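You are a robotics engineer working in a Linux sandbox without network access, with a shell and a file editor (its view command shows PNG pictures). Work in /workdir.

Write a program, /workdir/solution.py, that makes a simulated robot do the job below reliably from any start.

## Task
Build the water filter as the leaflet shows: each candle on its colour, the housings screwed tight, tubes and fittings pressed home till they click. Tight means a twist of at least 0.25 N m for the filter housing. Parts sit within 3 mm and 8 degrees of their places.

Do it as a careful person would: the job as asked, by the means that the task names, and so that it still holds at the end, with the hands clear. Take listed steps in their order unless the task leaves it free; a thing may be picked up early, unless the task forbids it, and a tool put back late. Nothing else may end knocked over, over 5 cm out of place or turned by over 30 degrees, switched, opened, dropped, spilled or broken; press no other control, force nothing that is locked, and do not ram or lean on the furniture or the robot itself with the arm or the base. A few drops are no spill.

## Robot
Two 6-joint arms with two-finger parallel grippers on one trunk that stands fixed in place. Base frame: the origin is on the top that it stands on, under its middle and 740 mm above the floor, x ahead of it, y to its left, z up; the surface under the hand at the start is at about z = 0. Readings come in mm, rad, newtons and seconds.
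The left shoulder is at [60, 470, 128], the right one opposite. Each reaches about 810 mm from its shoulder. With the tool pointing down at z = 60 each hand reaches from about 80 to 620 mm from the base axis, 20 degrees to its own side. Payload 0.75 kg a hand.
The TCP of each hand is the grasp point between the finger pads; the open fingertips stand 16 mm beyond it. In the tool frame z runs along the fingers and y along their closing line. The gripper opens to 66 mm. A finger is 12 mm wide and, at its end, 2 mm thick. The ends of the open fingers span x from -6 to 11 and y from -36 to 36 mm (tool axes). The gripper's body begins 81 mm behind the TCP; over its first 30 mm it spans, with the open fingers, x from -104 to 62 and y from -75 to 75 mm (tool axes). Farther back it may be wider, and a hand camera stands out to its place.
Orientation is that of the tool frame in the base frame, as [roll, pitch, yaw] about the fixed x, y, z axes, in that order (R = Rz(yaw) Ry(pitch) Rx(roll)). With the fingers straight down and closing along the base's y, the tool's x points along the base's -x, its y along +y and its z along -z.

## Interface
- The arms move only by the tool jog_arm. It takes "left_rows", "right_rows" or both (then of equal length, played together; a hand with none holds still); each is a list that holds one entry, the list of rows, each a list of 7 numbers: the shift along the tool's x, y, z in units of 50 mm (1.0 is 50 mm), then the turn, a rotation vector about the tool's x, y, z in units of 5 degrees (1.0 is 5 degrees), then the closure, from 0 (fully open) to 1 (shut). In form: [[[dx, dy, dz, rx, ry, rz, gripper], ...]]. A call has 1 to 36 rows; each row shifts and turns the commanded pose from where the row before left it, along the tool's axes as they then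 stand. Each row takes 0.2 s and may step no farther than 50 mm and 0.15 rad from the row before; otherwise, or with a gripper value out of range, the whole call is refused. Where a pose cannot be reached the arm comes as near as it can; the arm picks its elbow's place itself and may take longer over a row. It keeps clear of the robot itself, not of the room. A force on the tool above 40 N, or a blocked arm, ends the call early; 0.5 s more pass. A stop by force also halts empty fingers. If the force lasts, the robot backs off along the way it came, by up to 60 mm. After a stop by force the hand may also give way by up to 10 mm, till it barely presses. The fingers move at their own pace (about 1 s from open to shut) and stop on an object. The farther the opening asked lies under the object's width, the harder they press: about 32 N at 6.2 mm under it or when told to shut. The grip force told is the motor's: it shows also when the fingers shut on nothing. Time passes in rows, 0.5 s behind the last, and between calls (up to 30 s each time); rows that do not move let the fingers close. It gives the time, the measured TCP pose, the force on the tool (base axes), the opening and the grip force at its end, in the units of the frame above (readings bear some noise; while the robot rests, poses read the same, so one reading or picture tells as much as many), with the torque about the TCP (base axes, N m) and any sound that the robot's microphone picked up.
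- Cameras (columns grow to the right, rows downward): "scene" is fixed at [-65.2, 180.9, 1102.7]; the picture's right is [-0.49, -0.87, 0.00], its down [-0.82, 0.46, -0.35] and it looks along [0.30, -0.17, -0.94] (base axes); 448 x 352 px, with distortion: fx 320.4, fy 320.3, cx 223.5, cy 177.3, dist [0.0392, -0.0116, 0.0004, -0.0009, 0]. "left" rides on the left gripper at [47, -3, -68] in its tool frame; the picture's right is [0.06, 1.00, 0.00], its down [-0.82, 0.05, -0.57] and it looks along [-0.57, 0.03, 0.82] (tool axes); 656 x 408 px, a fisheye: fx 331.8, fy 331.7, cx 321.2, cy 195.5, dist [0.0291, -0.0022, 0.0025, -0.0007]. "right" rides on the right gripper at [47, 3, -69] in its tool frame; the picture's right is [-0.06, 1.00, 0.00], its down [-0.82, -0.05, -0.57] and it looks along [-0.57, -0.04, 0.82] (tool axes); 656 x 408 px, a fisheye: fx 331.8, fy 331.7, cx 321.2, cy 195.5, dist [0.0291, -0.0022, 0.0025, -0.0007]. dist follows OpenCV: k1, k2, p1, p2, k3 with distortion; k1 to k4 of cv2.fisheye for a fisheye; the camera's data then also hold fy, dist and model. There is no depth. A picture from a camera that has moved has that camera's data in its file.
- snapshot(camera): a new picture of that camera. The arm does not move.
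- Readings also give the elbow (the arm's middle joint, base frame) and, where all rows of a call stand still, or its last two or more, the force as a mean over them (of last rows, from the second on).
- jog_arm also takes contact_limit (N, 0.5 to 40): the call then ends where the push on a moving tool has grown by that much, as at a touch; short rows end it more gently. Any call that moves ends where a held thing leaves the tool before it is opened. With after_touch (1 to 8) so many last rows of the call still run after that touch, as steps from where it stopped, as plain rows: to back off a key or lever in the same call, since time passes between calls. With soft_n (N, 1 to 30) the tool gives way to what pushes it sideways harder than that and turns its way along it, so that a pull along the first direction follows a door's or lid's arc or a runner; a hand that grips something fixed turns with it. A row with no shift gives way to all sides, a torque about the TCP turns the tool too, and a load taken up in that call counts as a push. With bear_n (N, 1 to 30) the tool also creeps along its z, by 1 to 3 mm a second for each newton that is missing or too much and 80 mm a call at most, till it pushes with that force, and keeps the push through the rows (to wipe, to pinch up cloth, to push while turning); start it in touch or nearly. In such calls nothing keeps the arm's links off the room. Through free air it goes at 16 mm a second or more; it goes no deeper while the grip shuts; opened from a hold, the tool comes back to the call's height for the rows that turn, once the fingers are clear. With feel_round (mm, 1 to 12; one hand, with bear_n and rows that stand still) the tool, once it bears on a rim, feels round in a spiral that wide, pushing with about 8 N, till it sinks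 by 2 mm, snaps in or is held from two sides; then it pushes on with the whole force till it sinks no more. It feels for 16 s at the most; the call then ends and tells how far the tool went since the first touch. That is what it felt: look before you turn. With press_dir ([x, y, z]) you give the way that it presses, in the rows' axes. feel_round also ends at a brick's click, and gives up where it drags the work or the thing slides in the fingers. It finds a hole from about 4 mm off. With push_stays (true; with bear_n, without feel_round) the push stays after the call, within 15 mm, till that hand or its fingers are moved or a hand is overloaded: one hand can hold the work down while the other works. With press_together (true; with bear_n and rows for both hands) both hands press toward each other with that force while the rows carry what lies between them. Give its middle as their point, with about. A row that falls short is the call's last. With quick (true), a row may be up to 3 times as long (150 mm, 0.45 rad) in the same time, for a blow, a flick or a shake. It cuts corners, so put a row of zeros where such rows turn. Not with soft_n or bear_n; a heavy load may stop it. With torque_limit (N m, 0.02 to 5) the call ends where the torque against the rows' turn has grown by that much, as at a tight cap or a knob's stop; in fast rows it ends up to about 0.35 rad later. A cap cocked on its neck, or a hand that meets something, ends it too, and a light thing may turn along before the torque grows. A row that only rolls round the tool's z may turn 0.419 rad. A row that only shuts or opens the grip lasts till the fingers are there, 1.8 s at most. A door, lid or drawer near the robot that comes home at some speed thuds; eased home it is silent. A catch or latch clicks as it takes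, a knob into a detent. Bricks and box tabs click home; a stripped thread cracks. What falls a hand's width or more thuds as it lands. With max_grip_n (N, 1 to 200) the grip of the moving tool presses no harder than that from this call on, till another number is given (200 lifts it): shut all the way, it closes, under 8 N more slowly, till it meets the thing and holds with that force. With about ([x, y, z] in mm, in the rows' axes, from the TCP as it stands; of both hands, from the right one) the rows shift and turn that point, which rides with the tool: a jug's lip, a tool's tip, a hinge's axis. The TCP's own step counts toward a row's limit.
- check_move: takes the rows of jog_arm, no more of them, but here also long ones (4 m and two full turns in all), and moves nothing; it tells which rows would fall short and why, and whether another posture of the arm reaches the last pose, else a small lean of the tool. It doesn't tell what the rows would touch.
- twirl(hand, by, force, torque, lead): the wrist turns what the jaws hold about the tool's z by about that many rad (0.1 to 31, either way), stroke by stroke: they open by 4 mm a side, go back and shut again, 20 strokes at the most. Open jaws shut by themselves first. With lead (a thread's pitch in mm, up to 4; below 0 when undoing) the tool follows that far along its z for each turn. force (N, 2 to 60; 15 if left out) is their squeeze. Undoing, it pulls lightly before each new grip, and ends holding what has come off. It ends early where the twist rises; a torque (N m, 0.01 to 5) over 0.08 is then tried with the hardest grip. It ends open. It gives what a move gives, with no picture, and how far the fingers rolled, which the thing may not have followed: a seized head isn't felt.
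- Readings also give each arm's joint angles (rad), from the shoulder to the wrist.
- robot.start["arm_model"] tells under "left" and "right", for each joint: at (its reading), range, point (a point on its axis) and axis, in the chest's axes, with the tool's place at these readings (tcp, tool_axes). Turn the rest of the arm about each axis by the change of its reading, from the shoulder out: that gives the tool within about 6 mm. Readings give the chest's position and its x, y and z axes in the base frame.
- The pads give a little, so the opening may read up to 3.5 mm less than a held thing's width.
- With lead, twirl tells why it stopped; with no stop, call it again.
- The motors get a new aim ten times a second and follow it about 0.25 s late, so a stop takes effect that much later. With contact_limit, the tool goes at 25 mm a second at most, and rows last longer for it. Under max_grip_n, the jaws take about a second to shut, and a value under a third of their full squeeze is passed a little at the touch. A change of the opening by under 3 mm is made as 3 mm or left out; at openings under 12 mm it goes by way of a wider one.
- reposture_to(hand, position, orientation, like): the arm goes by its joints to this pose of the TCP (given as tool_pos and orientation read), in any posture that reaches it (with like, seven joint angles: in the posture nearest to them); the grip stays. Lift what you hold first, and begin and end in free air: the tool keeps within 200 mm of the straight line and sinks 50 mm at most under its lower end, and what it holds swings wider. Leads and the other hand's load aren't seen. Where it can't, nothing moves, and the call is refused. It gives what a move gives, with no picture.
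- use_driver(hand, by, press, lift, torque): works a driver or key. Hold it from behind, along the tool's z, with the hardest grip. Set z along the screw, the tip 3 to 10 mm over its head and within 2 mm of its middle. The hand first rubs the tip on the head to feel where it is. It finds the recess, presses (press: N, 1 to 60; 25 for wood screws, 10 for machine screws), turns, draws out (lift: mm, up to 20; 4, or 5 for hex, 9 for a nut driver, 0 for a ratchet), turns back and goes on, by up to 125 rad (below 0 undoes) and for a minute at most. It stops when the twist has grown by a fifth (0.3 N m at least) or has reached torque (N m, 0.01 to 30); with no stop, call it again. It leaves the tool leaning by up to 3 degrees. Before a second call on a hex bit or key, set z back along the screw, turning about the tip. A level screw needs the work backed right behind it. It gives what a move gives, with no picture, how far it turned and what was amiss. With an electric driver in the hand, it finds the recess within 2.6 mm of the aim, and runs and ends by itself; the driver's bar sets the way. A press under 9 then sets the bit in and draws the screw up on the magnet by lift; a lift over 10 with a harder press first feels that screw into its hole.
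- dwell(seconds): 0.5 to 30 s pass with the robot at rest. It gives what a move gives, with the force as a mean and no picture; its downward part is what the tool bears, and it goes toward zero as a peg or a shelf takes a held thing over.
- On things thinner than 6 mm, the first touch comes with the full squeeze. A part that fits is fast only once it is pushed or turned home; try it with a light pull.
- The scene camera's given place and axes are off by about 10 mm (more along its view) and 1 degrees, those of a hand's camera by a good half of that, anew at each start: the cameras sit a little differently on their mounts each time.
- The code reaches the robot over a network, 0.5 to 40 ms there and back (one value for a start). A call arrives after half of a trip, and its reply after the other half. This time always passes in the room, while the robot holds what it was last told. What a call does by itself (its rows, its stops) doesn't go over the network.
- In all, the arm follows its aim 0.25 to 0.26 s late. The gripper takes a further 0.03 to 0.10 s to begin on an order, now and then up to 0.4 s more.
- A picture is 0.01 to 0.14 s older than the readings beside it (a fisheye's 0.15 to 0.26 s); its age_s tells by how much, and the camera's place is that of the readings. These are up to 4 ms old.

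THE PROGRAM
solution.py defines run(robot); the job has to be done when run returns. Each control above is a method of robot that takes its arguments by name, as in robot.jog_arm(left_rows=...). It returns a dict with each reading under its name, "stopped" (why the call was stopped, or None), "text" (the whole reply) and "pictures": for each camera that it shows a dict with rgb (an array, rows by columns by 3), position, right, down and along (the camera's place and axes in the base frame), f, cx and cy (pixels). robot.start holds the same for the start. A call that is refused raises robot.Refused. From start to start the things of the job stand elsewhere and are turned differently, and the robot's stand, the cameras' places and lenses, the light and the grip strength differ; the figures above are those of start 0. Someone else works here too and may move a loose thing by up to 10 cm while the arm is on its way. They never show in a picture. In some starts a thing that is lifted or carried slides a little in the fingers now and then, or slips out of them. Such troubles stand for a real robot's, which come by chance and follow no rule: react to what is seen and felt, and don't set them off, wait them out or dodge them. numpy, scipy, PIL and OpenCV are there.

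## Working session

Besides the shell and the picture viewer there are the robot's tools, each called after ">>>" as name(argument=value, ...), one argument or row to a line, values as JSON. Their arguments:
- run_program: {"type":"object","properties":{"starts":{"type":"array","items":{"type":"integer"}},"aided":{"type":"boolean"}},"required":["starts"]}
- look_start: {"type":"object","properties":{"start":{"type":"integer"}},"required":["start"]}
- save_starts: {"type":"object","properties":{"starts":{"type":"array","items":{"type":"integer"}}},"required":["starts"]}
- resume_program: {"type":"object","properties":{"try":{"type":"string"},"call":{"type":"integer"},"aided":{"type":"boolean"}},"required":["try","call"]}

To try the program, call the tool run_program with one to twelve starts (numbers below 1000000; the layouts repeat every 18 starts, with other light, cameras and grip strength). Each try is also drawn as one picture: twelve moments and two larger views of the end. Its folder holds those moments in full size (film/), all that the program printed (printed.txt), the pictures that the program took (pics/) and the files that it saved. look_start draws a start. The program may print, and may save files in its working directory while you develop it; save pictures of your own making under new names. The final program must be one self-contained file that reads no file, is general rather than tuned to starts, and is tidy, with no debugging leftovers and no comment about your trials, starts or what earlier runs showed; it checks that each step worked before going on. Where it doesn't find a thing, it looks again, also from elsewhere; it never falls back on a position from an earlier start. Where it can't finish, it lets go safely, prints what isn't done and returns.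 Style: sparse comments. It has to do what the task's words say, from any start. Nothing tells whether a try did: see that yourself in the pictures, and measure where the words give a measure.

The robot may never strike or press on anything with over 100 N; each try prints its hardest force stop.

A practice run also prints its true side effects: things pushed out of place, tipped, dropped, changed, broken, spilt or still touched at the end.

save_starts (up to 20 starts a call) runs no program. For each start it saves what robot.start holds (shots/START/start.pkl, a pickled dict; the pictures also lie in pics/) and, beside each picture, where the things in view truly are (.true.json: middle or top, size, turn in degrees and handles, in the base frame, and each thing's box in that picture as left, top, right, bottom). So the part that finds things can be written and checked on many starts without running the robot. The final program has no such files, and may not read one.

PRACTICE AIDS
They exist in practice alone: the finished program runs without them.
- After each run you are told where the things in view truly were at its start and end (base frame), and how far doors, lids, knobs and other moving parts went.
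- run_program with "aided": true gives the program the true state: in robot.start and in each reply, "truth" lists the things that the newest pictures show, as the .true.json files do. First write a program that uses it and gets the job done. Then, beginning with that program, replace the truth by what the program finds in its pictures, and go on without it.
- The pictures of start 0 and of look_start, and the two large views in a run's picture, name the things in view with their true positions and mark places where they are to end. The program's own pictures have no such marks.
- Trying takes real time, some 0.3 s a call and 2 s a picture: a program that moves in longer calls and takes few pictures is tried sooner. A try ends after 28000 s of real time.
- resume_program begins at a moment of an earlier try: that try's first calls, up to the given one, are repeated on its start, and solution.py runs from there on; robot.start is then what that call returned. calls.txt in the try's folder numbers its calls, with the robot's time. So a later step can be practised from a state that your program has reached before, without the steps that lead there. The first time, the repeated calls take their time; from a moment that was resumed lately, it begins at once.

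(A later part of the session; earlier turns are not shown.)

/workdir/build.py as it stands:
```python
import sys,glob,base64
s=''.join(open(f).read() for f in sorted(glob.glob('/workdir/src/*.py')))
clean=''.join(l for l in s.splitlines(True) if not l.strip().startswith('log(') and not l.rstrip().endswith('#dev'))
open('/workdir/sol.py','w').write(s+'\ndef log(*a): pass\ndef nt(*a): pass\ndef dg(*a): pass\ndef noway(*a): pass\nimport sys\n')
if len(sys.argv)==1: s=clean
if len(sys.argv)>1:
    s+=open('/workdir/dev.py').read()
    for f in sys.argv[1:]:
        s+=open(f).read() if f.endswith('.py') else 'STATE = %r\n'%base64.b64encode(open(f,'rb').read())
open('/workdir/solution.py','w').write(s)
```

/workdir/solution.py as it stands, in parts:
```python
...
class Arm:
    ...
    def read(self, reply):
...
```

```bash
cd /workdir && python3 build.py exp.py && cp -r src src_035 && python3 -c "import ast;ast.parse(open('solution.py').read())" && cat smoke.py | head -60
```

```text
import sys,random,collections
from off import *
import sol
random.seed(int(sys.argv[1])); BAD=float(sys.argv[2])
J=job('runs/024_start8/s0061.pkl'); R=J.room; calls=collections.Counter()
class Pic:
    n=0; camera=np.eye(4)
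    def behind(s,p): return s
def jog(a,rows,**o):
    T=a.chain(a.q)[0]; J.robot.n+=1
    for r in rows:
        assert np.linalg.norm(r[:3])<=1 and (np.linalg.norm(r[3:6])*5<=8.6 or abs(r[5])*5<24) and 0<=r[6]<=1,r
        T=T@from_vec(np.array(r[:6])*spread(50,5))
    q=a.solve(T,getattr(a,'want',a.q)); a.q=a.want=q
    p=J.loads[a]; a.width=max(66*(1-rows[-1][6]),(p.width if not getattr(p,'gone',0) else 0) if p else 53 if sys._getframe(2).f_code.co_name=='screw' else 0)
    a.force=np.zeros(3); a.torque=np.array([0,0,random.random()]); a.reply={'stopped':'x' if 'torque_limit' in o and random.random()<.5 else None,a.side+'_finger_force':0}
    if sys._getframe(1).f_code.co_name=='bear' and random.random()<.15: a.heard+='snap'
    return a.reply
dr=Arm.drive
def drive(a,goals,*x,**k): a.want=goals[-1]; a.slack=0*a.slack; return dr(a,goals,*x,**k)
sol.PLAY=0*sol.PLAY
Arm.jog=jog; Arm.drive=drive; Arm.look=lambda a:Pic(); Arm.may_go=lambda a,T:True
def refine(p,m,T,*a,**k):
    f=sys._getframe(1).f_code.co_name; calls[f]+=1; m(np.array([60.,20,150]))
    if f=='inspect' and random.random()<.4: T=T@shift(z=5)@turn('x',10)
    return Fit(T,10 if random.random()<BAD else 100,120)
sol.refine=refine; R.update=lambda p:[q for q in R.parts if random.random()>BAD]
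sol.log=lambda *a: print(*a,end=' | ') if 'TROUBLE' in a[0] or '===' in a[0] else None
for a in (J.right,J.left): a.q=a.joints_for(hand_at([280,np.sign(a.points[0,1])*400,260])); a.heard=''
J.prepare=lambda:None; J.robot.Refused=KeyboardInterrupt; sol.Job=lambda r:J
for name,place in STEPS[:int(sys.argv[3])]:
    p=next(p for p in R.parts if p.name==name and not p.done); p.done=p.fitted=True; p.place=place; p.T=R.head@place
del sol.STEPS[:int(sys.argv[3])]

tv=sol.travel; dropped=set()
def travel(room,arm,goal,part=None):
    try: tv(room,arm,goal,part)
    except Trouble:
        pickle.dump((arm.side,arm.q,goal,room.parts.index(part) if part else None,[{k:v for k,v in vars(p).items() if k not in('kind','model')} for p in room.parts],arm.width),open('noway%s.pkl'%sys.argv[1],'wb')); raise
    if part and part.name in FALLEN and part not in dropped and random.random()<float(sys.argv[4]):
        dropped.add(part); part.gone=1; T=upright([random.uniform(150,230),random.uniform(-250,60),0],random.uniform(0,360))@turn('y',random.choice(FALLEN[part.name].tilts))
        part.truly=shift(z=-part.lowest(T))@T; raise Trouble('drop')
sol.travel=travel
lg=Job.let_go
def let_go(s,a): p=s.loads[a]; lg(s,a); p.truly=p.T
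Job.let_go=let_go
def sf(p,part): part.gone=0; return [Fit(getattr(part,'truly',part.T),100,120)]
R.sight_fallen=sf; R.pin_down=lambda ps,part: sf(0,part)[0]; R.map_ground=lambda *a:None; R.ground[:]=0; R.ground.flat[R.on_plate(CELLS.reshape(-1,3))]=30; R.ground[CELLS[...,0]>360]=22
sol.log=lambda *a: print(*[round(v) if isinstance(v,float) and v<1e9 else v for v in a[:3]],end=' | ') if a[0] in(' TROUBLE','=====',' relay?',' plan') else None
sol.dg=dg; sol.run(J.robot); print(calls)
```

>>> run_program(
  starts=[113,501,503,509,514,121,122,123,124,125,126,127],
  aided=true,
)

```text
start 113: the program ran to its end; ended at 1315 s after 961 calls; force stops 0; side effects: none; picture: runs/037_start113/film.png
truly, at the start (base frame, mm): sealing ring middle [293.0, -440.0, 18.0], turned -84.0 degrees; sediment candle middle [453.0, -64.0, 38.0], turned -83.0 degrees; candle bung middle [252.0, -543.0, 14.0], turned -72.0 degrees; sealing ring middle [381.0, -430.0, 18.0], turned -84.0 degrees; carbon candle middle [429.0, 81.0, 38.0], turned -58.0 degrees; candle bung middle [307.0, -525.0, 14.0], turned -72.0 degrees; sealing ring middle [468.0, -421.0, 18.0], turned -84.0 degrees; mineral candle middle [437.0, -1.0, 38.0], turned -68.0 degrees; candle bung middle [362.0, -508.0, 14.0], turned -72.0 degrees; filter housing middle [423.0, -158.0, 50.0], turned -69.0 degrees; filter housing middle [467.0, -249.0, 50.0], turned -95.0 degrees; filter housing middle [458.0, -341.0, 50.0], turned -94.0 degrees; link tube middle [285.0, 169.0, 32.0], turned -87.0 degrees; link tube middle [335.0, 171.0, 32.0], turned -87.0 degrees; inlet elbow middle [429.0, 159.0, 25.0], turned -87.0 degrees; pressure gauge middle [391.0, 199.0, 26.0], turned -87.0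 degrees
truly, at the end (base frame, mm): sealing ring middle [318.0, -63.0, 32.0], turned -52.0 degrees; sediment candle middle [319.0, -63.0, 82.0], turned -73.0 degrees; candle bung middle [318.0, -63.0, 120.0], turned 172.0 degrees; sealing ring middle [326.0, -153.0, 32.0], turned -30.0 degrees; carbon candle middle [326.0, -153.0, 82.0], turned -84.0 degrees; candle bung middle [326.0, -152.0, 120.0], turned -129.0 degrees; sealing ring middle [334.0, -243.0, 32.0], turned -26.0 degrees; mineral candle middle [334.0, -243.0, 82.0], turned -79.0 degrees; candle bung middle [333.0, -243.0, 120.0], turned -96.0 degrees; filter housing middle [334.0, -242.0, 84.0], turned -71.0 degrees; filter housing middle [326.0, -153.0, 84.0], turned -94.0 degrees; filter housing middle [318.0, -63.0, 84.0], turned -74.0 degrees; link tube middle [263.0, -204.0, 57.0], turned -85.0 degrees; link tube middle [255.0, -114.0, 57.0], turned -85.0 degrees; inlet elbow middle [312.0, 2.0, 51.0], turned -85.0 degrees; pressure gauge middle [249.0, -39.0, 51.0], turned -84.0 degrees

start 501: the program ran to its end; ended at 1180 s after 896 calls; force stops 0; side effects: none; picture: runs/037_start501/film.png
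truly, at the start (base frame, mm): sealing ring middle [284.0, -464.0, 18.0], turned -85.0 degrees; sediment candle middle [392.0, -55.0, 38.0], turned -88.0 degrees; candle bung middle [173.0, -570.0, 14.0], turned -85.0 degrees; sealing ring middle [372.0, -455.0, 18.0], turned -85.0 degrees; carbon candle middle [458.0, 15.0, 38.0], turned -79.0 degrees; candle bung middle [231.0, -565.0, 14.0], turned -85.0 degrees; sealing ring middle [459.0, -447.0, 18.0], turned -85.0 degrees; mineral candle middle [453.0, -42.0, 38.0], turned -90.0 degrees; candle bung middle [289.0, -560.0, 14.0], turned -85.0 degrees; filter housing middle [404.0, -179.0, 50.0], turned -85.0 degrees; filter housing middle [415.0, -257.0, 50.0], turned -96.0 degrees; filter housing middle [457.0, -345.0, 50.0], turned -74.0 degrees; link tube middle [260.0, 119.0, 32.0], turned -87.0 degrees; link tube middle [310.0, 121.0, 32.0], turned -87.0 degrees; inlet elbow middle [404.0, 110.0, 25.0], turned -87.0 degrees; pressure gauge middle [366.0, 150.0, 26.0], turned -87.0 degrees
truly, at the end (base frame, mm): sealing ring middle [303.0, -92.0, 32.0], turned -28.0 degrees; sediment candle middle [303.0, -92.0, 82.0], turned -84.0 degrees; candle bung middle [303.0, -92.0, 120.0], turned -155.0 degrees; sealing ring middle [312.0, -181.0, 32.0], turned -38.0 degrees; carbon candle middle [311.0, -181.0, 82.0], turned -119.0 degrees; candle bung middle [312.0, -181.0, 120.0], turned -93.0 degrees; sealing ring middle [321.0, -271.0, 32.0], turned -38.0 degrees; mineral candle middle [320.0, -270.0, 82.0], turned -98.0 degrees; candle bung middle [320.0, -271.0, 120.0], turned -108.0 degrees; filter housing middle [321.0, -271.0, 84.0], turned -75.0 degrees; filter housing middle [312.0, -181.0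, 84.0], turned -110.0 degrees; filter housing middle [303.0, -92.0, 84.0], turned -40.0 degrees; link tube middle [250.0, -233.0, 57.0], turned -85.0 degrees; link tube middle [241.0, -143.0, 57.0], turned -85.0 degrees; inlet elbow middle [297.0, -27.0, 51.0], turned -84.0 degrees; pressure gauge middle [234.0, -68.0, 51.0], turned -84.0 degrees

start 503: the program ran to its end; ended at 1248 s after 929 calls; force stops 0; side effects: none; picture: runs/037_start503/film.png
truly, at the start (base frame, mm): sealing ring middle [287.0, -469.0, 18.0], turned -91.0 degrees; sediment candle middle [381.0, -118.0, 38.0], turned -94.0 degrees; candle bung middle [228.0, -582.0, 14.0], turned -74.0 degrees; sealing ring middle [375.0, -470.0, 18.0], turned -91.0 degrees; carbon candle middle [280.0, 29.0, 38.0], turned -111.0 degrees; candle bung middle [283.0, -566.0, 14.0], turned -74.0 degrees; sealing ring middle [463.0, -471.0, 18.0], turned -91.0 degrees; mineral candle middle [410.0, -55.0, 38.0], turned -81.0 degrees; candle bung middle [339.0, -549.0, 14.0], turned -74.0 degrees; filter housing middle [405.0, -196.0, 50.0], turned -84.0 degrees; filter housing middle [401.0, -295.0, 50.0], turned -96.0 degrees; filter housing middle [416.0, -381.0, 50.0], turned -88.0 degrees; link tube middle [289.0, 118.0, 32.0], turned -83.0 degrees; link tube middle [339.0, 124.0, 32.0], turned -83.0 degrees; inlet elbow middle [433.0, 118.0, 25.0], turned -83.0 degrees; pressure gauge middle [392.0, 156.0, 26.0], turned -83.0 degrees
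truly, at the end (base frame, mm): sealing ring middle [302.0, -105.0, 32.0], turned -45.0 degrees; sediment candle middle [301.0, -105.0, 82.0], turned -106.0 degrees; candle bung middle [302.0, -104.0, 120.0], turned 4.0 degrees; sealing ring middle [306.0, -195.0, 32.0], turned -25.0 degrees; carbon candle middle [306.0, -194.0, 82.0], turned -136.0 degrees; candle bung middle [306.0, -194.0, 120.0], turned -86.0 degrees; sealing ring middle [310.0, -285.0, 32.0], turned -57.0 degrees; mineral candle middle [310.0, -284.0, 82.0], turned -90.0 degrees; candle bung middle [311.0, -284.0, 120.0], turned -100.0 degrees; filter housing middle [310.0, -285.0, 84.0], turned -65.0 degrees; filter housing middle [306.0, -195.0, 84.0], turned -138.0 degrees; filter housing middle [302.0, -105.0, 84.0], turned -55.0 degrees; link tube middle [241.0, -243.0, 57.0], turned -88.0 degrees; link tube middle [237.0, -153.0, 57.0], turned -87.0 degrees; inlet elbow middle [299.0, -40.0, 51.0], turned -88.0 degrees; pressure gauge middle [234.0, -78.0, 51.0], turned -88.0 degrees

start 509: the program ran to its end; ended at 1187 s after 880 calls; force stops 0; side effects: none; picture: runs/037_start509/film.png
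truly, at the start (base frame, mm): sealing ring middle [293.0, -440.0, 18.0], turned -84.0 degrees; sediment candle middle [453.0, -64.0, 38.0], turned -83.0 degrees; candle bung middle [252.0, -543.0, 14.0], turned -72.0 degrees; sealing ring middle [381.0, -430.0, 18.0], turned -84.0 degrees; carbon candle middle [429.0, 81.0, 38.0], turned -58.0 degrees; candle bung middle [307.0, -525.0, 14.0], turned -72.0 degrees; sealing ring middle [468.0, -420.0, 18.0], turned -84.0 degrees; mineral candle middle [437.0, -1.0, 38.0], turned -68.0 degrees; candle bung middle [362.0, -508.0, 14.0], turned -72.0 degrees; filter housing middle [424.0, -158.0, 50.0], turned -69.0 degrees; filter housing middle [467.0, -248.0, 50.0], turned -95.0 degrees; filter housing middle [458.0, -341.0, 50.0], turned -94.0 degrees; link tube middle [285.0, 169.0, 32.0], turned -87.0 degrees; link tube middle [335.0, 171.0, 32.0], turned -87.0 degrees; inlet elbow middle [429.0, 159.0, 25.0], turned -87.0 degrees; pressure gauge middle [391.0, 199.0, 26.0], turned -87.0 degrees
truly, at the end (base frame, mm): sealing ring middle [319.0, -64.0, 32.0], turned -55.0 degrees; sediment candle middle [319.0, -64.0, 82.0], turned -80.0 degrees; candle bung middle [318.0, -64.0, 120.0], turned 172.0 degrees; sealing ring middle [326.0, -154.0, 32.0], turned -41.0 degrees; carbon candle middle [326.0, -153.0, 82.0], turned -84.0 degrees; candle bung middle [325.0, -153.0, 120.0], turned -86.0 degrees; sealing ring middle [333.0, -243.0, 32.0], turned -34.0 degrees; mineral candle middle [333.0, -243.0, 82.0], turned -79.0 degrees; candle bung middle [333.0, -242.0, 120.0], turned -89.0 degrees; filter housing middle [333.0, -243.0, 84.0], turned -109.0 degrees; filter housing middle [326.0, -154.0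, 84.0], turned -77.0 degrees; filter housing middle [319.0, -64.0, 84.0], turned -79.0 degrees; link tube middle [263.0, -204.0, 57.0], turned -85.0 degrees; link tube middle [256.0, -115.0, 57.0], turned -85.0 degrees; inlet elbow middle [313.0, 1.0, 51.0], turned -84.0 degrees; pressure gauge middle [250.0, -39.0, 51.0], turned -84.0 degrees

start 514: the program ran to its end; ended at 1331 s after 1013 calls; force stops 0; side effects: none; picture: runs/037_start514/film.png
truly, at the start (base frame, mm): sealing ring middle [273.0, -441.0, 18.0], turned -93.0 degrees; sediment candle middle [376.0, -103.0, 38.0], turned -91.0 degrees; candle bung middle [176.0, -562.0, 14.0], turned -88.0 degrees; sealing ring middle [361.0, -446.0, 18.0], turned -93.0 degrees; carbon candle middle [384.0, -26.0, 38.0], turned -68.0 degrees; candle bung middle [234.0, -560.0, 14.0], turned -88.0 degrees; sealing ring middle [449.0, -451.0, 18.0], turned -93.0 degrees; mineral candle middle [449.0, -76.0, 38.0], turned -82.0 degrees; candle bung middle [292.0, -558.0, 14.0], turned -88.0 degrees; filter housing middle [403.0, -174.0, 50.0], turned -74.0 degrees; filter housing middle [415.0, -267.0, 50.0], turned -91.0 degrees; filter housing middle [424.0, -349.0, 50.0], turned -82.0 degrees; link tube middle [294.0, 125.0, 32.0], turned -75.0 degrees; link tube middle [342.0, 138.0, 32.0], turned -75.0 degrees; inlet elbow middle [437.0, 146.0, 25.0], turned -75.0 degrees; pressure gauge middle [391.0, 177.0, 26.0], turned -75.0 degrees
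truly, at the end (base frame, mm): sealing ring middle [296.0, -75.0, 32.0], turned -54.0 degrees; sediment candle middle [296.0, -75.0, 82.0], turned -116.0 degrees; candle bung middle [296.0, -75.0, 120.0], turned -174.0 degrees; sealing ring middle [303.0, -165.0, 32.0], turned -69.0 degrees; carbon candle middle [303.0, -164.0, 82.0], turned -78.0 degrees; candle bung middle [303.0, -165.0, 120.0], turned -113.0 degrees; sealing ring middle [311.0, -254.0, 32.0], turned -55.0 degrees; mineral candle middle [310.0, -254.0, 82.0], turned -79.0 degrees; candle bung middle [310.0, -255.0, 120.0], turned -123.0 degrees; filter housing middle [311.0, -254.0, 84.0], turned -58.0 degrees; filter housing middle [303.0, -164.0, 84.0], turned -83.0 degrees; filter housing middle [296.0, -75.0, 84.0], turned -87.0 degrees; link tube middle [240.0, -215.0, 57.0], turned -85.0 degrees; link tube middle [233.0, -126.0, 57.0], turned -85.0 degrees; inlet elbow middle [291.0, -10.0, 51.0], turned -85.0 degrees; pressure gauge middle [227.0, -50.0, 51.0], turned -86.0 degrees

start 121: the program ran to its end; ended at 1334 s after 1019 calls; force stops 0; side effects: none; picture: runs/037_start121/film.png
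truly, at the start (base frame, mm): sealing ring middle [207.0, -471.0, 18.0], turned -91.0 degrees; sediment candle middle [385.0, -99.0, 38.0], turned -98.0 degrees; candle bung middle [195.0, -581.0, 14.0], turned -87.0 degrees; sealing ring middle [295.0, -472.0, 18.0], turned -91.0 degrees; carbon candle middle [456.0, -93.0, 38.0], turned -85.0 degrees; candle bung middle [253.0, -577.0, 14.0], turned -87.0 degrees; sealing ring middle [383.0, -473.0, 18.0], turned -91.0 degrees; mineral candle middle [391.0, -39.0, 38.0], turned -90.0 degrees; candle bung middle [311.0, -574.0, 14.0], turned -87.0 degrees; filter housing middle [419.0, -181.0, 50.0], turned -84.0 degrees; filter housing middle [397.0, -263.0, 50.0], turned -87.0 degrees; filter housing middle [444.0, -358.0, 50.0], turned -117.0 degrees; link tube middle [244.0, 128.0, 32.0], turned -95.0 degrees; link tube middle [294.0, 124.0, 32.0], turned -95.0 degrees; inlet elbow middle [385.0, 100.0, 25.0], turned -95.0 degrees; pressure gauge middle [353.0, 145.0, 26.0], turned -95.0 degrees
truly, at the end (base frame, mm): sealing ring middle [285.0, -90.0, 32.0], turned -60.0 degrees; sediment candle middle [285.0, -90.0, 82.0], turned -94.0 degrees; candle bung middle [285.0, -91.0, 120.0], turned -177.0 degrees; sealing ring middle [288.0, -179.0, 32.0], turned -46.0 degrees; carbon candle middle [287.0, -180.0, 82.0], turned -79.0 degrees; candle bung middle [288.0, -179.0, 120.0], turned -72.0 degrees; sealing ring middle [290.0, -270.0, 32.0], turned -33.0 degrees; mineral candle middle [290.0, -270.0, 82.0], turned -105.0 degrees; candle bung middle [291.0, -270.0, 120.0], turned -105.0 degrees; filter housing middle [291.0, -270.0, 84.0], turned -79.0 degrees; filter housing middle [285.0, -90.0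, 84.0], turned -77.0 degrees; filter housing middle [288.0, -180.0, 84.0], turned -83.0 degrees; link tube middle [222.0, -228.0, 57.0], turned -89.0 degrees; link tube middle [219.0, -138.0, 57.0], turned -88.0 degrees; inlet elbow middle [283.0, -25.0, 51.0], turned -88.0 degrees; pressure gauge middle [217.0, -62.0, 51.0], turned -88.0 degrees

start 122: the program ran to its end; ended at 1289 s after 938 calls; force stops 0; side effects: none; picture: runs/037_start122/film.png
truly, at the start (base frame, mm): sealing ring middle [361.0, -456.0, 18.0], turned -86.0 degrees; sediment candle middle [405.0, -112.0, 38.0], turned -89.0 degrees; candle bung middle [199.0, -556.0, 14.0], turned -90.0 degrees; sealing ring middle [448.0, -449.0, 18.0], turned -86.0 degrees; carbon candle middle [446.0, -37.0, 38.0], turned -56.0 degrees; candle bung middle [257.0, -556.0, 14.0], turned -90.0 degrees; sealing ring middle [536.0, -443.0, 18.0], turned -86.0 degrees; mineral candle middle [460.0, -101.0, 38.0], turned -77.0 degrees; candle bung middle [315.0, -557.0, 14.0], turned -90.0 degrees; filter housing middle [412.0, -184.0, 50.0], turned -108.0 degrees; filter housing middle [436.0, -280.0, 50.0], turned -101.0 degrees; filter housing middle [440.0, -359.0, 50.0], turned -89.0 degrees; link tube middle [122.0, 101.0, 32.0], turned -95.0 degrees; link tube middle [171.0, 96.0, 32.0], turned -95.0 degrees; inlet elbow middle [263.0, 72.0, 25.0], turned -95.0 degrees; pressure gauge middle [230.0, 117.0, 26.0], turned -95.0 degrees
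truly, at the end (base frame, mm): sealing ring middle [311.0, -84.0, 32.0], turned -30.0 degrees; sediment candle middle [311.0, -85.0, 82.0], turned -83.0 degrees; candle bung middle [311.0, -84.0, 120.0], turned -162.0 degrees; sealing ring middle [313.0, -174.0, 32.0], turned -46.0 degrees; carbon candle middle [313.0, -174.0, 82.0], turned -75.0 degrees; candle bung middle [312.0, -174.0, 120.0], turned -115.0 degrees; sealing ring middle [314.0, -264.0, 32.0], turned -72.0 degrees; mineral candle middle [314.0, -264.0, 82.0], turned -79.0 degrees; candle bung middle [314.0, -264.0, 120.0], turned -120.0 degrees; filter housing middle [314.0, -264.0, 84.0], turned -110.0 degrees; filter housing middle [313.0, -174.0, 84.0], turned -90.0 degrees; filter housing middle [311.0, -84.0, 84.0], turned -82.0 degrees; link tube middle [246.0, -220.0, 57.0], turned 91.0 degrees; link tube middle [245.0, -131.0, 57.0], turned -89.0 degrees; inlet elbow middle [310.0, -19.0, 51.0], turned -89.0 degrees; pressure gauge middle [243.0, -55.0, 51.0], turned -89.0 degrees

start 123: the program ran to its end; ended at 1370 s after 1079 calls; force stops 0; side effects: none; picture: runs/037_start123/film.png
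truly, at the start (base frame, mm): sealing ring middle [284.0, -464.0, 18.0], turned -85.0 degrees; sediment candle middle [392.0, -55.0, 38.0], turned -88.0 degrees; candle bung middle [173.0, -570.0, 14.0], turned -85.0 degrees; sealing ring middle [371.0, -456.0, 18.0], turned -85.0 degrees; carbon candle middle [458.0, 14.0, 38.0], turned -79.0 degrees; candle bung middle [231.0, -565.0, 14.0], turned -85.0 degrees; sealing ring middle [459.0, -447.0, 18.0], turned -85.0 degrees; mineral candle middle [453.0, -42.0, 38.0], turned -90.0 degrees; candle bung middle [288.0, -560.0, 14.0], turned -85.0 degrees; filter housing middle [404.0, -180.0, 50.0], turned -85.0 degrees; filter housing middle [415.0, -257.0, 50.0], turned -97.0 degrees; filter housing middle [457.0, -345.0, 50.0], turned -74.0 degrees; link tube middle [260.0, 119.0, 32.0], turned -87.0 degrees; link tube middle [310.0, 121.0, 32.0], turned -87.0 degrees; inlet elbow middle [404.0, 109.0, 25.0], turned -87.0 degrees; pressure gauge middle [366.0, 150.0, 26.0], turned -87.0 degrees
truly, at the end (base frame, mm): sealing ring middle [306.0, -97.0, 32.0], turned -44.0 degrees; sediment candle middle [305.0, -97.0, 82.0], turned -87.0 degrees; candle bung middle [305.0, -98.0, 120.0], turned -147.0 degrees; sealing ring middle [313.0, -186.0, 32.0], turned -43.0 degrees; carbon candle middle [313.0, -186.0, 82.0], turned -123.0 degrees; candle bung middle [312.0, -187.0, 120.0], turned -94.0 degrees; sealing ring middle [320.0, -276.0, 32.0], turned -40.0 degrees; mineral candle middle [320.0, -276.0, 82.0], turned -98.0 degrees; candle bung middle [320.0, -276.0, 120.0], turned -102.0 degrees; filter housing middle [320.0, -276.0, 84.0], turned -70.0 degrees; filter housing middle [306.0, -97.0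, 84.0], turned 126.0 degrees; filter housing middle [313.0, -187.0, 84.0], turned -42.0 degrees; link tube middle [250.0, -238.0, 57.0], turned -86.0 degrees; link tube middle [243.0, -148.0, 57.0], turned -85.0 degrees; inlet elbow middle [300.0, -32.0, 51.0], turned -84.0 degrees; pressure gauge middle [236.0, -73.0, 51.0], turned -86.0 degrees

start 124: the program ran to its end; ended at 1182 s after 893 calls; force stops 0; side effects: none; picture: runs/037_start124/film.png
truly, at the start (base frame, mm): sealing ring middle [255.0, -443.0, 18.0], turned -91.0 degrees; sediment candle middle [393.0, -94.0, 38.0], turned -79.0 degrees; candle bung middle [245.0, -544.0, 14.0], turned -95.0 degrees; sealing ring middle [343.0, -444.0, 18.0], turned -91.0 degrees; carbon candle middle [472.0, -22.0, 38.0], turned -93.0 degrees; candle bung middle [303.0, -549.0, 14.0], turned -95.0 degrees; sealing ring middle [431.0, -445.0, 18.0], turned -91.0 degrees; mineral candle middle [405.0, -26.0, 38.0], turned -86.0 degrees; candle bung middle [361.0, -554.0, 14.0], turned -95.0 degrees; filter housing middle [465.0, -173.0, 50.0], turned -92.0 degrees; filter housing middle [483.0, -256.0, 50.0], turned -82.0 degrees; filter housing middle [456.0, -342.0, 50.0], turned -93.0 degrees; link tube middle [277.0, 146.0, 32.0], turned -93.0 degrees; link tube middle [327.0, 144.0, 32.0], turned -93.0 degrees; inlet elbow middle [419.0, 123.0, 25.0], turned -93.0 degrees; pressure gauge middle [385.0, 167.0, 26.0], turned -93.0 degrees
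truly, at the end (base frame, mm): sealing ring middle [316.0, -77.0, 32.0], turned -43.0 degrees; sediment candle middle [317.0, -77.0, 82.0], turned -58.0 degrees; candle bung middle [317.0, -77.0, 120.0], turned -13.0 degrees; sealing ring middle [321.0, -167.0, 32.0], turned -41.0 degrees; carbon candle middle [320.0, -167.0, 82.0], turned -92.0 degrees; candle bung middle [321.0, -166.0, 120.0], turned -80.0 degrees; sealing ring middle [325.0, -256.0, 32.0], turned -52.0 degrees; mineral candle middle [325.0, -257.0, 82.0], turned -114.0 degrees; candle bung middle [325.0, -256.0, 120.0], turned -137.0 degrees; filter housing middle [325.0, -257.0, 84.0], turned -101.0 degrees; filter housing middle [321.0, -167.0, 84.0], turned -100.0 degrees; filter housing middle [317.0, -77.0, 84.0], turned -63.0 degrees; link tube middle [256.0, -216.0, 57.0], turned -87.0 degrees; link tube middle [252.0, -126.0, 57.0], turned -87.0 degrees; inlet elbow middle [313.0, -12.0, 51.0], turned -87.0 degrees; pressure gauge middle [248.0, -50.0, 51.0], turned -87.0 degrees

start 125: the program ran to its end; ended at 1197 s after 910 calls; force stops 0; side effects: none; picture: runs/037_start125/film.png
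truly, at the start (base frame, mm): sealing ring middle [287.0, -469.0, 18.0], turned -91.0 degrees; sediment candle middle [381.0, -118.0, 38.0], turned -94.0 degrees; candle bung middle [228.0, -582.0, 14.0], turned -74.0 degrees; sealing ring middle [375.0, -470.0, 18.0], turned -91.0 degrees; carbon candle middle [280.0, 29.0, 38.0], turned -111.0 degrees; candle bung middle [283.0, -566.0, 14.0], turned -74.0 degrees; sealing ring middle [463.0, -471.0, 18.0], turned -91.0 degrees; mineral candle middle [410.0, -55.0, 38.0], turned -81.0 degrees; candle bung middle [339.0, -549.0, 14.0], turned -74.0 degrees; filter housing middle [405.0, -196.0, 50.0], turned -84.0 degrees; filter housing middle [401.0, -295.0, 50.0], turned -96.0 degrees; filter housing middle [416.0, -381.0, 50.0], turned -88.0 degrees; link tube middle [289.0, 118.0, 32.0], turned -83.0 degrees; link tube middle [339.0, 124.0, 32.0], turned -83.0 degrees; inlet elbow middle [433.0, 118.0, 25.0], turned -83.0 degrees; pressure gauge middle [392.0, 156.0, 26.0], turned -83.0 degrees
truly, at the end (base frame, mm): sealing ring middle [299.0, -99.0, 32.0], turned -44.0 degrees; sediment candle middle [299.0, -98.0, 82.0], turned -102.0 degrees; candle bung middle [299.0, -97.0, 120.0], turned 4.0 degrees; sealing ring middle [303.0, -188.0, 32.0], turned -27.0 degrees; carbon candle middle [303.0, -188.0, 82.0], turned -137.0 degrees; candle bung middle [302.0, -188.0, 120.0], turned -86.0 degrees; sealing ring middle [307.0, -278.0, 32.0], turned -53.0 degrees; mineral candle middle [307.0, -278.0, 82.0], turned -76.0 degrees; candle bung middle [307.0, -277.0, 120.0], turned -100.0 degrees; filter housing middle [303.0, -188.0, 84.0], turned -85.0 degrees; filter housing middle [307.0, -278.0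, 84.0], turned -88.0 degrees; filter housing middle [299.0, -98.0, 84.0], turned -44.0 degrees; link tube middle [238.0, -237.0, 57.0], turned -88.0 degrees; link tube middle [235.0, -147.0, 57.0], turned -87.0 degrees; inlet elbow middle [297.0, -34.0, 51.0], turned -88.0 degrees; pressure gauge middle [231.0, -71.0, 51.0], turned -88.0 degrees

start 126: the program ran to its end; ended at 1207 s after 881 calls; force stops 0; side effects: none; picture: runs/037_start126/film.png
truly, at the start (base frame, mm): sealing ring middle [234.0, -460.0, 18.0], turned -86.0 degrees; sediment candle middle [420.0, -96.0, 38.0], turned -89.0 degrees; candle bung middle [254.0, -550.0, 14.0], turned -95.0 degrees; sealing ring middle [322.0, -454.0, 18.0], turned -86.0 degrees; carbon candle middle [335.0, 37.0, 38.0], turned -95.0 degrees; candle bung middle [312.0, -555.0, 14.0], turned -95.0 degrees; sealing ring middle [410.0, -448.0, 18.0], turned -86.0 degrees; mineral candle middle [388.0, -42.0, 38.0], turned -80.0 degrees; candle bung middle [370.0, -560.0, 14.0], turned -95.0 degrees; filter housing middle [407.0, -197.0, 50.0], turned -83.0 degrees; filter housing middle [408.0, -272.0, 50.0], turned -85.0 degrees; filter housing middle [414.0, -374.0, 50.0], turned -91.0 degrees; link tube middle [216.0, 143.0, 32.0], turned -93.0 degrees; link tube middle [266.0, 140.0, 32.0], turned -93.0 degrees; inlet elbow middle [358.0, 119.0, 25.0], turned -93.0 degrees; pressure gauge middle [324.0, 163.0, 26.0], turned -93.0 degrees
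truly, at the end (base frame, mm): sealing ring middle [309.0, -83.0, 32.0], turned -42.0 degrees; sediment candle middle [309.0, -83.0, 82.0], turned -107.0 degrees; candle bung middle [309.0, -83.0, 120.0], turned -4.0 degrees; sealing ring middle [312.0, -173.0, 32.0], turned -43.0 degrees; carbon candle middle [312.0, -173.0, 82.0], turned -109.0 degrees; candle bung middle [312.0, -173.0, 120.0], turned -96.0 degrees; sealing ring middle [315.0, -263.0, 32.0], turned -90.0 degrees; mineral candle middle [314.0, -263.0, 82.0], turned -94.0 degrees; candle bung middle [314.0, -263.0, 120.0], turned -108.0 degrees; filter housing middle [314.0, -263.0, 84.0], turned -61.0 degrees; filter housing middle [312.0, -173.0, 84.0], turned -101.0 degrees; filter housing middle [309.0, -83.0, 84.0], turned -52.0 degrees; link tube middle [246.0, -221.0, 57.0], turned -88.0 degrees; link tube middle [243.0, -131.0, 57.0], turned -88.0 degrees; inlet elbow middle [307.0, -18.0, 51.0], turned -88.0 degrees; pressure gauge middle [241.0, -55.0, 51.0], turned -89.0 degrees

start 127: the program ran to its end; ended at 1259 s after 999 calls; force stops 0; side effects: none; picture: runs/037_start127/film.png
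truly, at the start (base frame, mm): sealing ring middle [227.0, -451.0, 18.0], turned -86.0 degrees; sediment candle middle [394.0, -105.0, 38.0], turned -78.0 degrees; candle bung middle [178.0, -569.0, 14.0], turned -71.0 degrees; sealing ring middle [315.0, -445.0, 18.0], turned -86.0 degrees; carbon candle middle [457.0, -18.0, 38.0], turned -93.0 degrees; candle bung middle [233.0, -551.0, 14.0], turned -71.0 degrees; sealing ring middle [403.0, -438.0, 18.0], turned -86.0 degrees; mineral candle middle [373.0, -31.0, 38.0], turned -73.0 degrees; candle bung middle [288.0, -532.0, 14.0], turned -71.0 degrees; filter housing middle [425.0, -173.0, 50.0], turned -96.0 degrees; filter housing middle [394.0, -261.0, 50.0], turned -88.0 degrees; filter housing middle [442.0, -354.0, 50.0], turned -91.0 degrees; link tube middle [124.0, 121.0, 32.0], turned -92.0 degrees; link tube middle [174.0, 120.0, 32.0], turned -92.0 degrees; inlet elbow middle [266.0, 100.0, 25.0], turned -92.0 degrees; pressure gauge middle [231.0, 144.0, 26.0], turned -92.0 degrees
truly, at the end (base frame, mm): sealing ring middle [282.0, -83.0, 32.0], turned -29.0 degrees; sediment candle middle [282.0, -83.0, 82.0], turned -104.0 degrees; candle bung middle [282.0, -83.0, 120.0], turned -142.0 degrees; sealing ring middle [289.0, -173.0, 32.0], turned -49.0 degrees; carbon candle middle [288.0, -173.0, 82.0], turned -87.0 degrees; candle bung middle [288.0, -172.0, 120.0], turned -84.0 degrees; sealing ring middle [294.0, -263.0, 32.0], turned -74.0 degrees; mineral candle middle [294.0, -262.0, 82.0], turned -83.0 degrees; candle bung middle [294.0, -262.0, 120.0], turned -98.0 degrees; filter housing middle [294.0, -263.0, 84.0], turned -95.0 degrees; filter housing middle [283.0, -83.0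, 84.0], turned -74.0 degrees; filter housing middle [288.0, -173.0, 84.0], turned -63.0 degrees; link tube middle [225.0, -223.0, 57.0], turned -87.0 degrees; link tube middle [219.0, -133.0, 57.0], turned -87.0 degrees; inlet elbow middle [278.0, -18.0, 51.0], turned -87.0 degrees; pressure gauge middle [214.0, -58.0, 51.0], turned -87.0 degrees
```

```bash
cd /workdir; grep -h "TROUBLE\|FAILED\|tight way\|rolled\|not seen" runs/037_start*/log.txt /dev/null | wc -l; grep "TROUBLE\|FAILED\|tight way\|rolled\|not seen\|thud\|reposture" runs/037_start*/log.txt | cut -c10-200; for f in runs/037_start*/log.txt; do echo $f $(sed -n '/===== spout/,$p' $f | grep -c "AFTER snap") $(grep -c reposture ${f%log.txt}calls.txt); done
```

```text
11
start121/log.txt: tight way -4.827887317053637 1016
start122/log.txt: TROUBLE 109 the right arm was stopped on its way
start122/log.txt: tight way -6.68654038361696 916
start122/log.txt: tight way -5.999910534271066 936
start123/log.txt: TROUBLE 556 the right arm was stopped on its way
start125/log.txt: not seen 610
start127/log.txt: tight way -8.805916708355198 975
start503/log.txt: not seen 611
start503/log.txt: not seen 614
start509/log.txt: not seen 559
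start514/log.txt: rolled 802 [ -1.97   1.51  -4.69 -17.31   6.91   0.36] 92 107 not 36
runs/037_start113/log.txt 2 1
runs/037_start121/log.txt 2 0
runs/037_start122/log.txt 2 0
runs/037_start123/log.txt 2 0
runs/037_start124/log.txt 2 0
runs/037_start125/log.txt 2 0
runs/037_start126/log.txt 2 1
runs/037_start127/log.txt 2 0
runs/037_start501/log.txt 2 1
runs/037_start503/log.txt 2 1
runs/037_start509/log.txt 2 1
runs/037_start514/log.txt 2 1
```

```bash
cd /workdir && grep -B3 -A12 "TROUBLE" runs/037_start122/log.txt | cut -c1-180; grep -B3 -A14 "TROUBLE" runs/037_start123/log.txt | cut -c1-180;  grep -B6 -A16 "rolled" runs/037_start514/log.txt | cut -c1-180; for s in 121 122 127; do grep -B3 -A2 "tight way" runs/037_start$s/log.txt | cut -c1-160; done
```

```text
 at [-0.07 -0.54  0.33  0.09  0.07 -0.36] [-0.3  0.9  3.9]
 width 3.4 13.6
   #109 t=131 jog_arm stopped in row 16 (right hand): the held thing left the tool []
 TROUBLE 109 the right arm was stopped on its way
 sought 116 18 [array([ 313.74, -163.32,   43.4 ])]
 lies 125 [ 313.62 -162.31   39.29] 21.23558604793973 29.146683201421713 313 480 TRUE [317.0, -173.0] z[27.0, 57.0] tilt 21 yaw -46.0
 head [ 0.12  0.2   0.03 -0.2  -0.02 -0.06] 190 217
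 nudge [1.85 0.85 8.12 0.17 0.01 0.15] [0.9 0.9 3.4] TRUE [314.0, -174.0] z[32.0, 48.0] tilt 9 yaw -43.0
 nudge [ 2.2   0.6  10.31  0.13 -0.05  0.3 ] [0.8 0.1 5.9] TRUE [314.0, -174.0] z[32.0, 47.0] tilt 10 yaw -44.0
 nudge [ 2.2   0.6  10.31  0.13 -0.05  0.3 ] [2.1 0.2 9.3] TRUE [314.0, -174.0] z[32.0, 46.0] tilt 10 yaw -44.0
 nudge [ 2.24  2.52 10.78 -0.07 -0.85  0.16] [ 0.5 -2.3 11.7] TRUE [314.0, -174.0] z[32.0, 46.0] tilt 10 yaw -44.0
 head [ 0.39  0.02 -0.01 -0.05 -0.03  0.05] 210 223
 AFTER ring 150 [-0.61  0.09  6.68  8.37  3.21 -0.02] 72 91 TRUE [314.0, -174.0] z[32.0, 45.0] tilt 10 yaw -44.0 
 head [ 0.15  0.54 -0.06  0.09 -0.16 -0.05] 185 214
 nudge [-0.86  2.26  7.44 -0.09 -0.05  0.1 ] [0.7 0.  3.9] TRUE [314.0, -174.0] z[32.0, 45.0] tilt 10 yaw -44.0
 nudge [-2.63  0.02  8.89  0.02  0.06 -0.03] [-4.9 -7.2 -1. ] TRUE [314.0, -174.0] z[32.0, 45.0] tilt 9 yaw -44.0
 at [ 1.1  -0.1  -0.27  0.71  0.39  0.11] [0.2 2.3 2.9]
 width 53.3 29.6
   #556 t=595 jog_arm stopped in row 5 (right hand): the held thing left the tool []
 TROUBLE 556 the right arm was stopped on its way
 sought 561 5 [array([ 402.55, -249.89,   27.55])]
 lies 570 [ 406.51 -253.7    22.74] 60.95957397469555 -1.742147660879997 415 529 TRUE [376.0, -222.0] z[-10.0, 109.0] tilt 61 yaw -101.0
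 relay? 81.99152259775737 98.48194369078661
 plan right 82 lean 40 from [ 0.08 -0.56 -0.83] to [ 0.6   0.23 -0.77] 53
 track 573 [-0.2   1.6   0.45  0.06  0.09 -0.86] 63 94
 track 576 [ 0.26 -0.06  0.44  0.1   0.12 -0.2 ] 70 100
 at [-0.68 -0.81 -0.71  0.15  0.5  -0.05] [ 1.6  3.4 -3.8]
 width 54.1 30.0
 hand 587 [-0.3  -0.1   0.99 -0.04 -2.8   0.1 ] 67 79
 spare 6.5
 head [0. 0. 0. 0. 0. 0.] 0 0
 hand 594 [-0.11  0.04  0.24 -0.   -0.14  0.01] 73 80
 spare 6.6
 head [ 0.23  1.89  0.07 -0.01  0.01 -0.1 ] 12 29
 spare 13.0
 head [ 0.38 -0.74  0.36  0.08  0.   -0.2 ] 127 145
 over 798 [-0.09  0.16 21.28 -0.41 -0.19  0.13] TRUE [240.0, -218.0] z[50.0, 111.0] tilt 7 yaw -86.0
 in [ 1.18  1.04 18.37  0.46 -0.42 -0.32] [ 0.  -2.  11.1]
   #800 t=1034 jog_arm stopped in row 5 (right hand): it sank and bears again, or is held from two sides ['the right tool went since the first touch: [-4.4, -1.2, -20.6]']
 felt [-3.24  0.37 -2.15  0.38 -0.39 -0.07] [ 0.4 -0.7  0.6]
 rolled 802 [ -1.97   1.51  -4.69 -17.31   6.91   0.36] 92 107 not 36
 hand 802 [ -1.97   1.51  -4.69 -17.31   6.91   0.36] 92 107
 seen [-18.08  -4.47   4.51  -7.39  16.5    1.28] TRUE [230.0, -219.0] z[29.0, 92.0] tilt 19 yaw -84.0
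 hand 806 [ 1.17  0.24 -0.06  0.17  0.61  0.9 ] 86 109
 spare 15.1
 head [-0.18 -0.41 -0.12  0.19 -0.01 -0.12] 109 124
 over 808 [-0.1  -0.05 21.34 -0.07 -0.24 -0.3 ] TRUE [240.0, -216.0] z[51.0, 106.0] tilt 1 yaw -86.0
 in [-0.36  0.23 16.66 -0.19 -0.27  0.39] [-2.1  0.9  4.2]
 in [ 0.72  0.71 10.45  0.21 -0.09 -0.01] [0.6 1.6 4.7]
 hand 812 [-0.07  0.06  0.51  0.2  -1.18  0.52] 90 106
 seen [ 0.94  1.81 10.08  1.51 -0.15  0.09] TRUE [240.0, -216.0] z[40.0, 95.0] tilt 0 yaw -86.0
 down [ 0.66  1.48  3.85  0.37 -0.03  0.07] [ 0.  -4.4  0.2]
 press 12 [-0.23 -0.73  1.67 -0.86  0.21  0.  ] [2.7 4.4 0.1]  TRUE [240.0, -216.0] z[31.0, 86.0] tilt 1 yaw -85.0
   #815 t=1047 jog_arm  ['heard: snap']
 press 16 [-0.34 -0.83  0.   -0.87  0.39 -0.05] [3.8 7.7 9.4] snap TRUE [240.0, -216.0] z[30.0, 85.0] tilt 1 yaw -85.0
 press 20 [-0.12 -0.54 -0.24 -0.79  0.47  0.09] [-0.3  2.9 14.1] snap TRUE [240.0, -216.0] z[30.0, 85.0] tilt 1 yaw -85.0
 AFTER snap 819 TRUE [240.0, -216.0] z[30.0, 85.0] tilt 0 yaw -85.0
 press 28 [-0.08 -0.08  0.76 -0.22  0.27  0.48] [ 2.1  1.6 27.8] snap 
 AFTER snap 1012 
STATE 1013
 tight way -4.827887317053637 1016
END 1019 1334.4
 track 913 [ 0.1   0.31  0.62 -0.01 -0.01 -0.16] 121 123
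 at [-0.41  0.34  0.36  0.07  0.21 -0.06] [1.1 0.2 2.9]
 width 25.8 33.2
 tight way -6.68654038361696 916
 hand 921 [-0.27 -0.08 -0.57  0.   -0.23 -0.01] 79 79
 spare 8.3
--
 press 20 [-0.1   0.37  0.92 -0.5   0.44 -0.86] [ 4.8 -1.1 15. ] snap 
 AFTER snap 932 
STATE 933
 tight way -5.999910534271066 936
END 938 1288.8
 track 972 [ 0.11 -0.56  0.3   0.01 -0.   -0.17] 122 122
 at [-0.03  1.07  0.63  0.01  0.18 -0.14] [1.2 1.2 3.1]
 width 25.9 33.6
 tight way -8.805916708355198 975
 hand 980 [-0.52 -0.13 -0.47 -0.01 -0.15  0.02] 68 68
 spare 4.8
```

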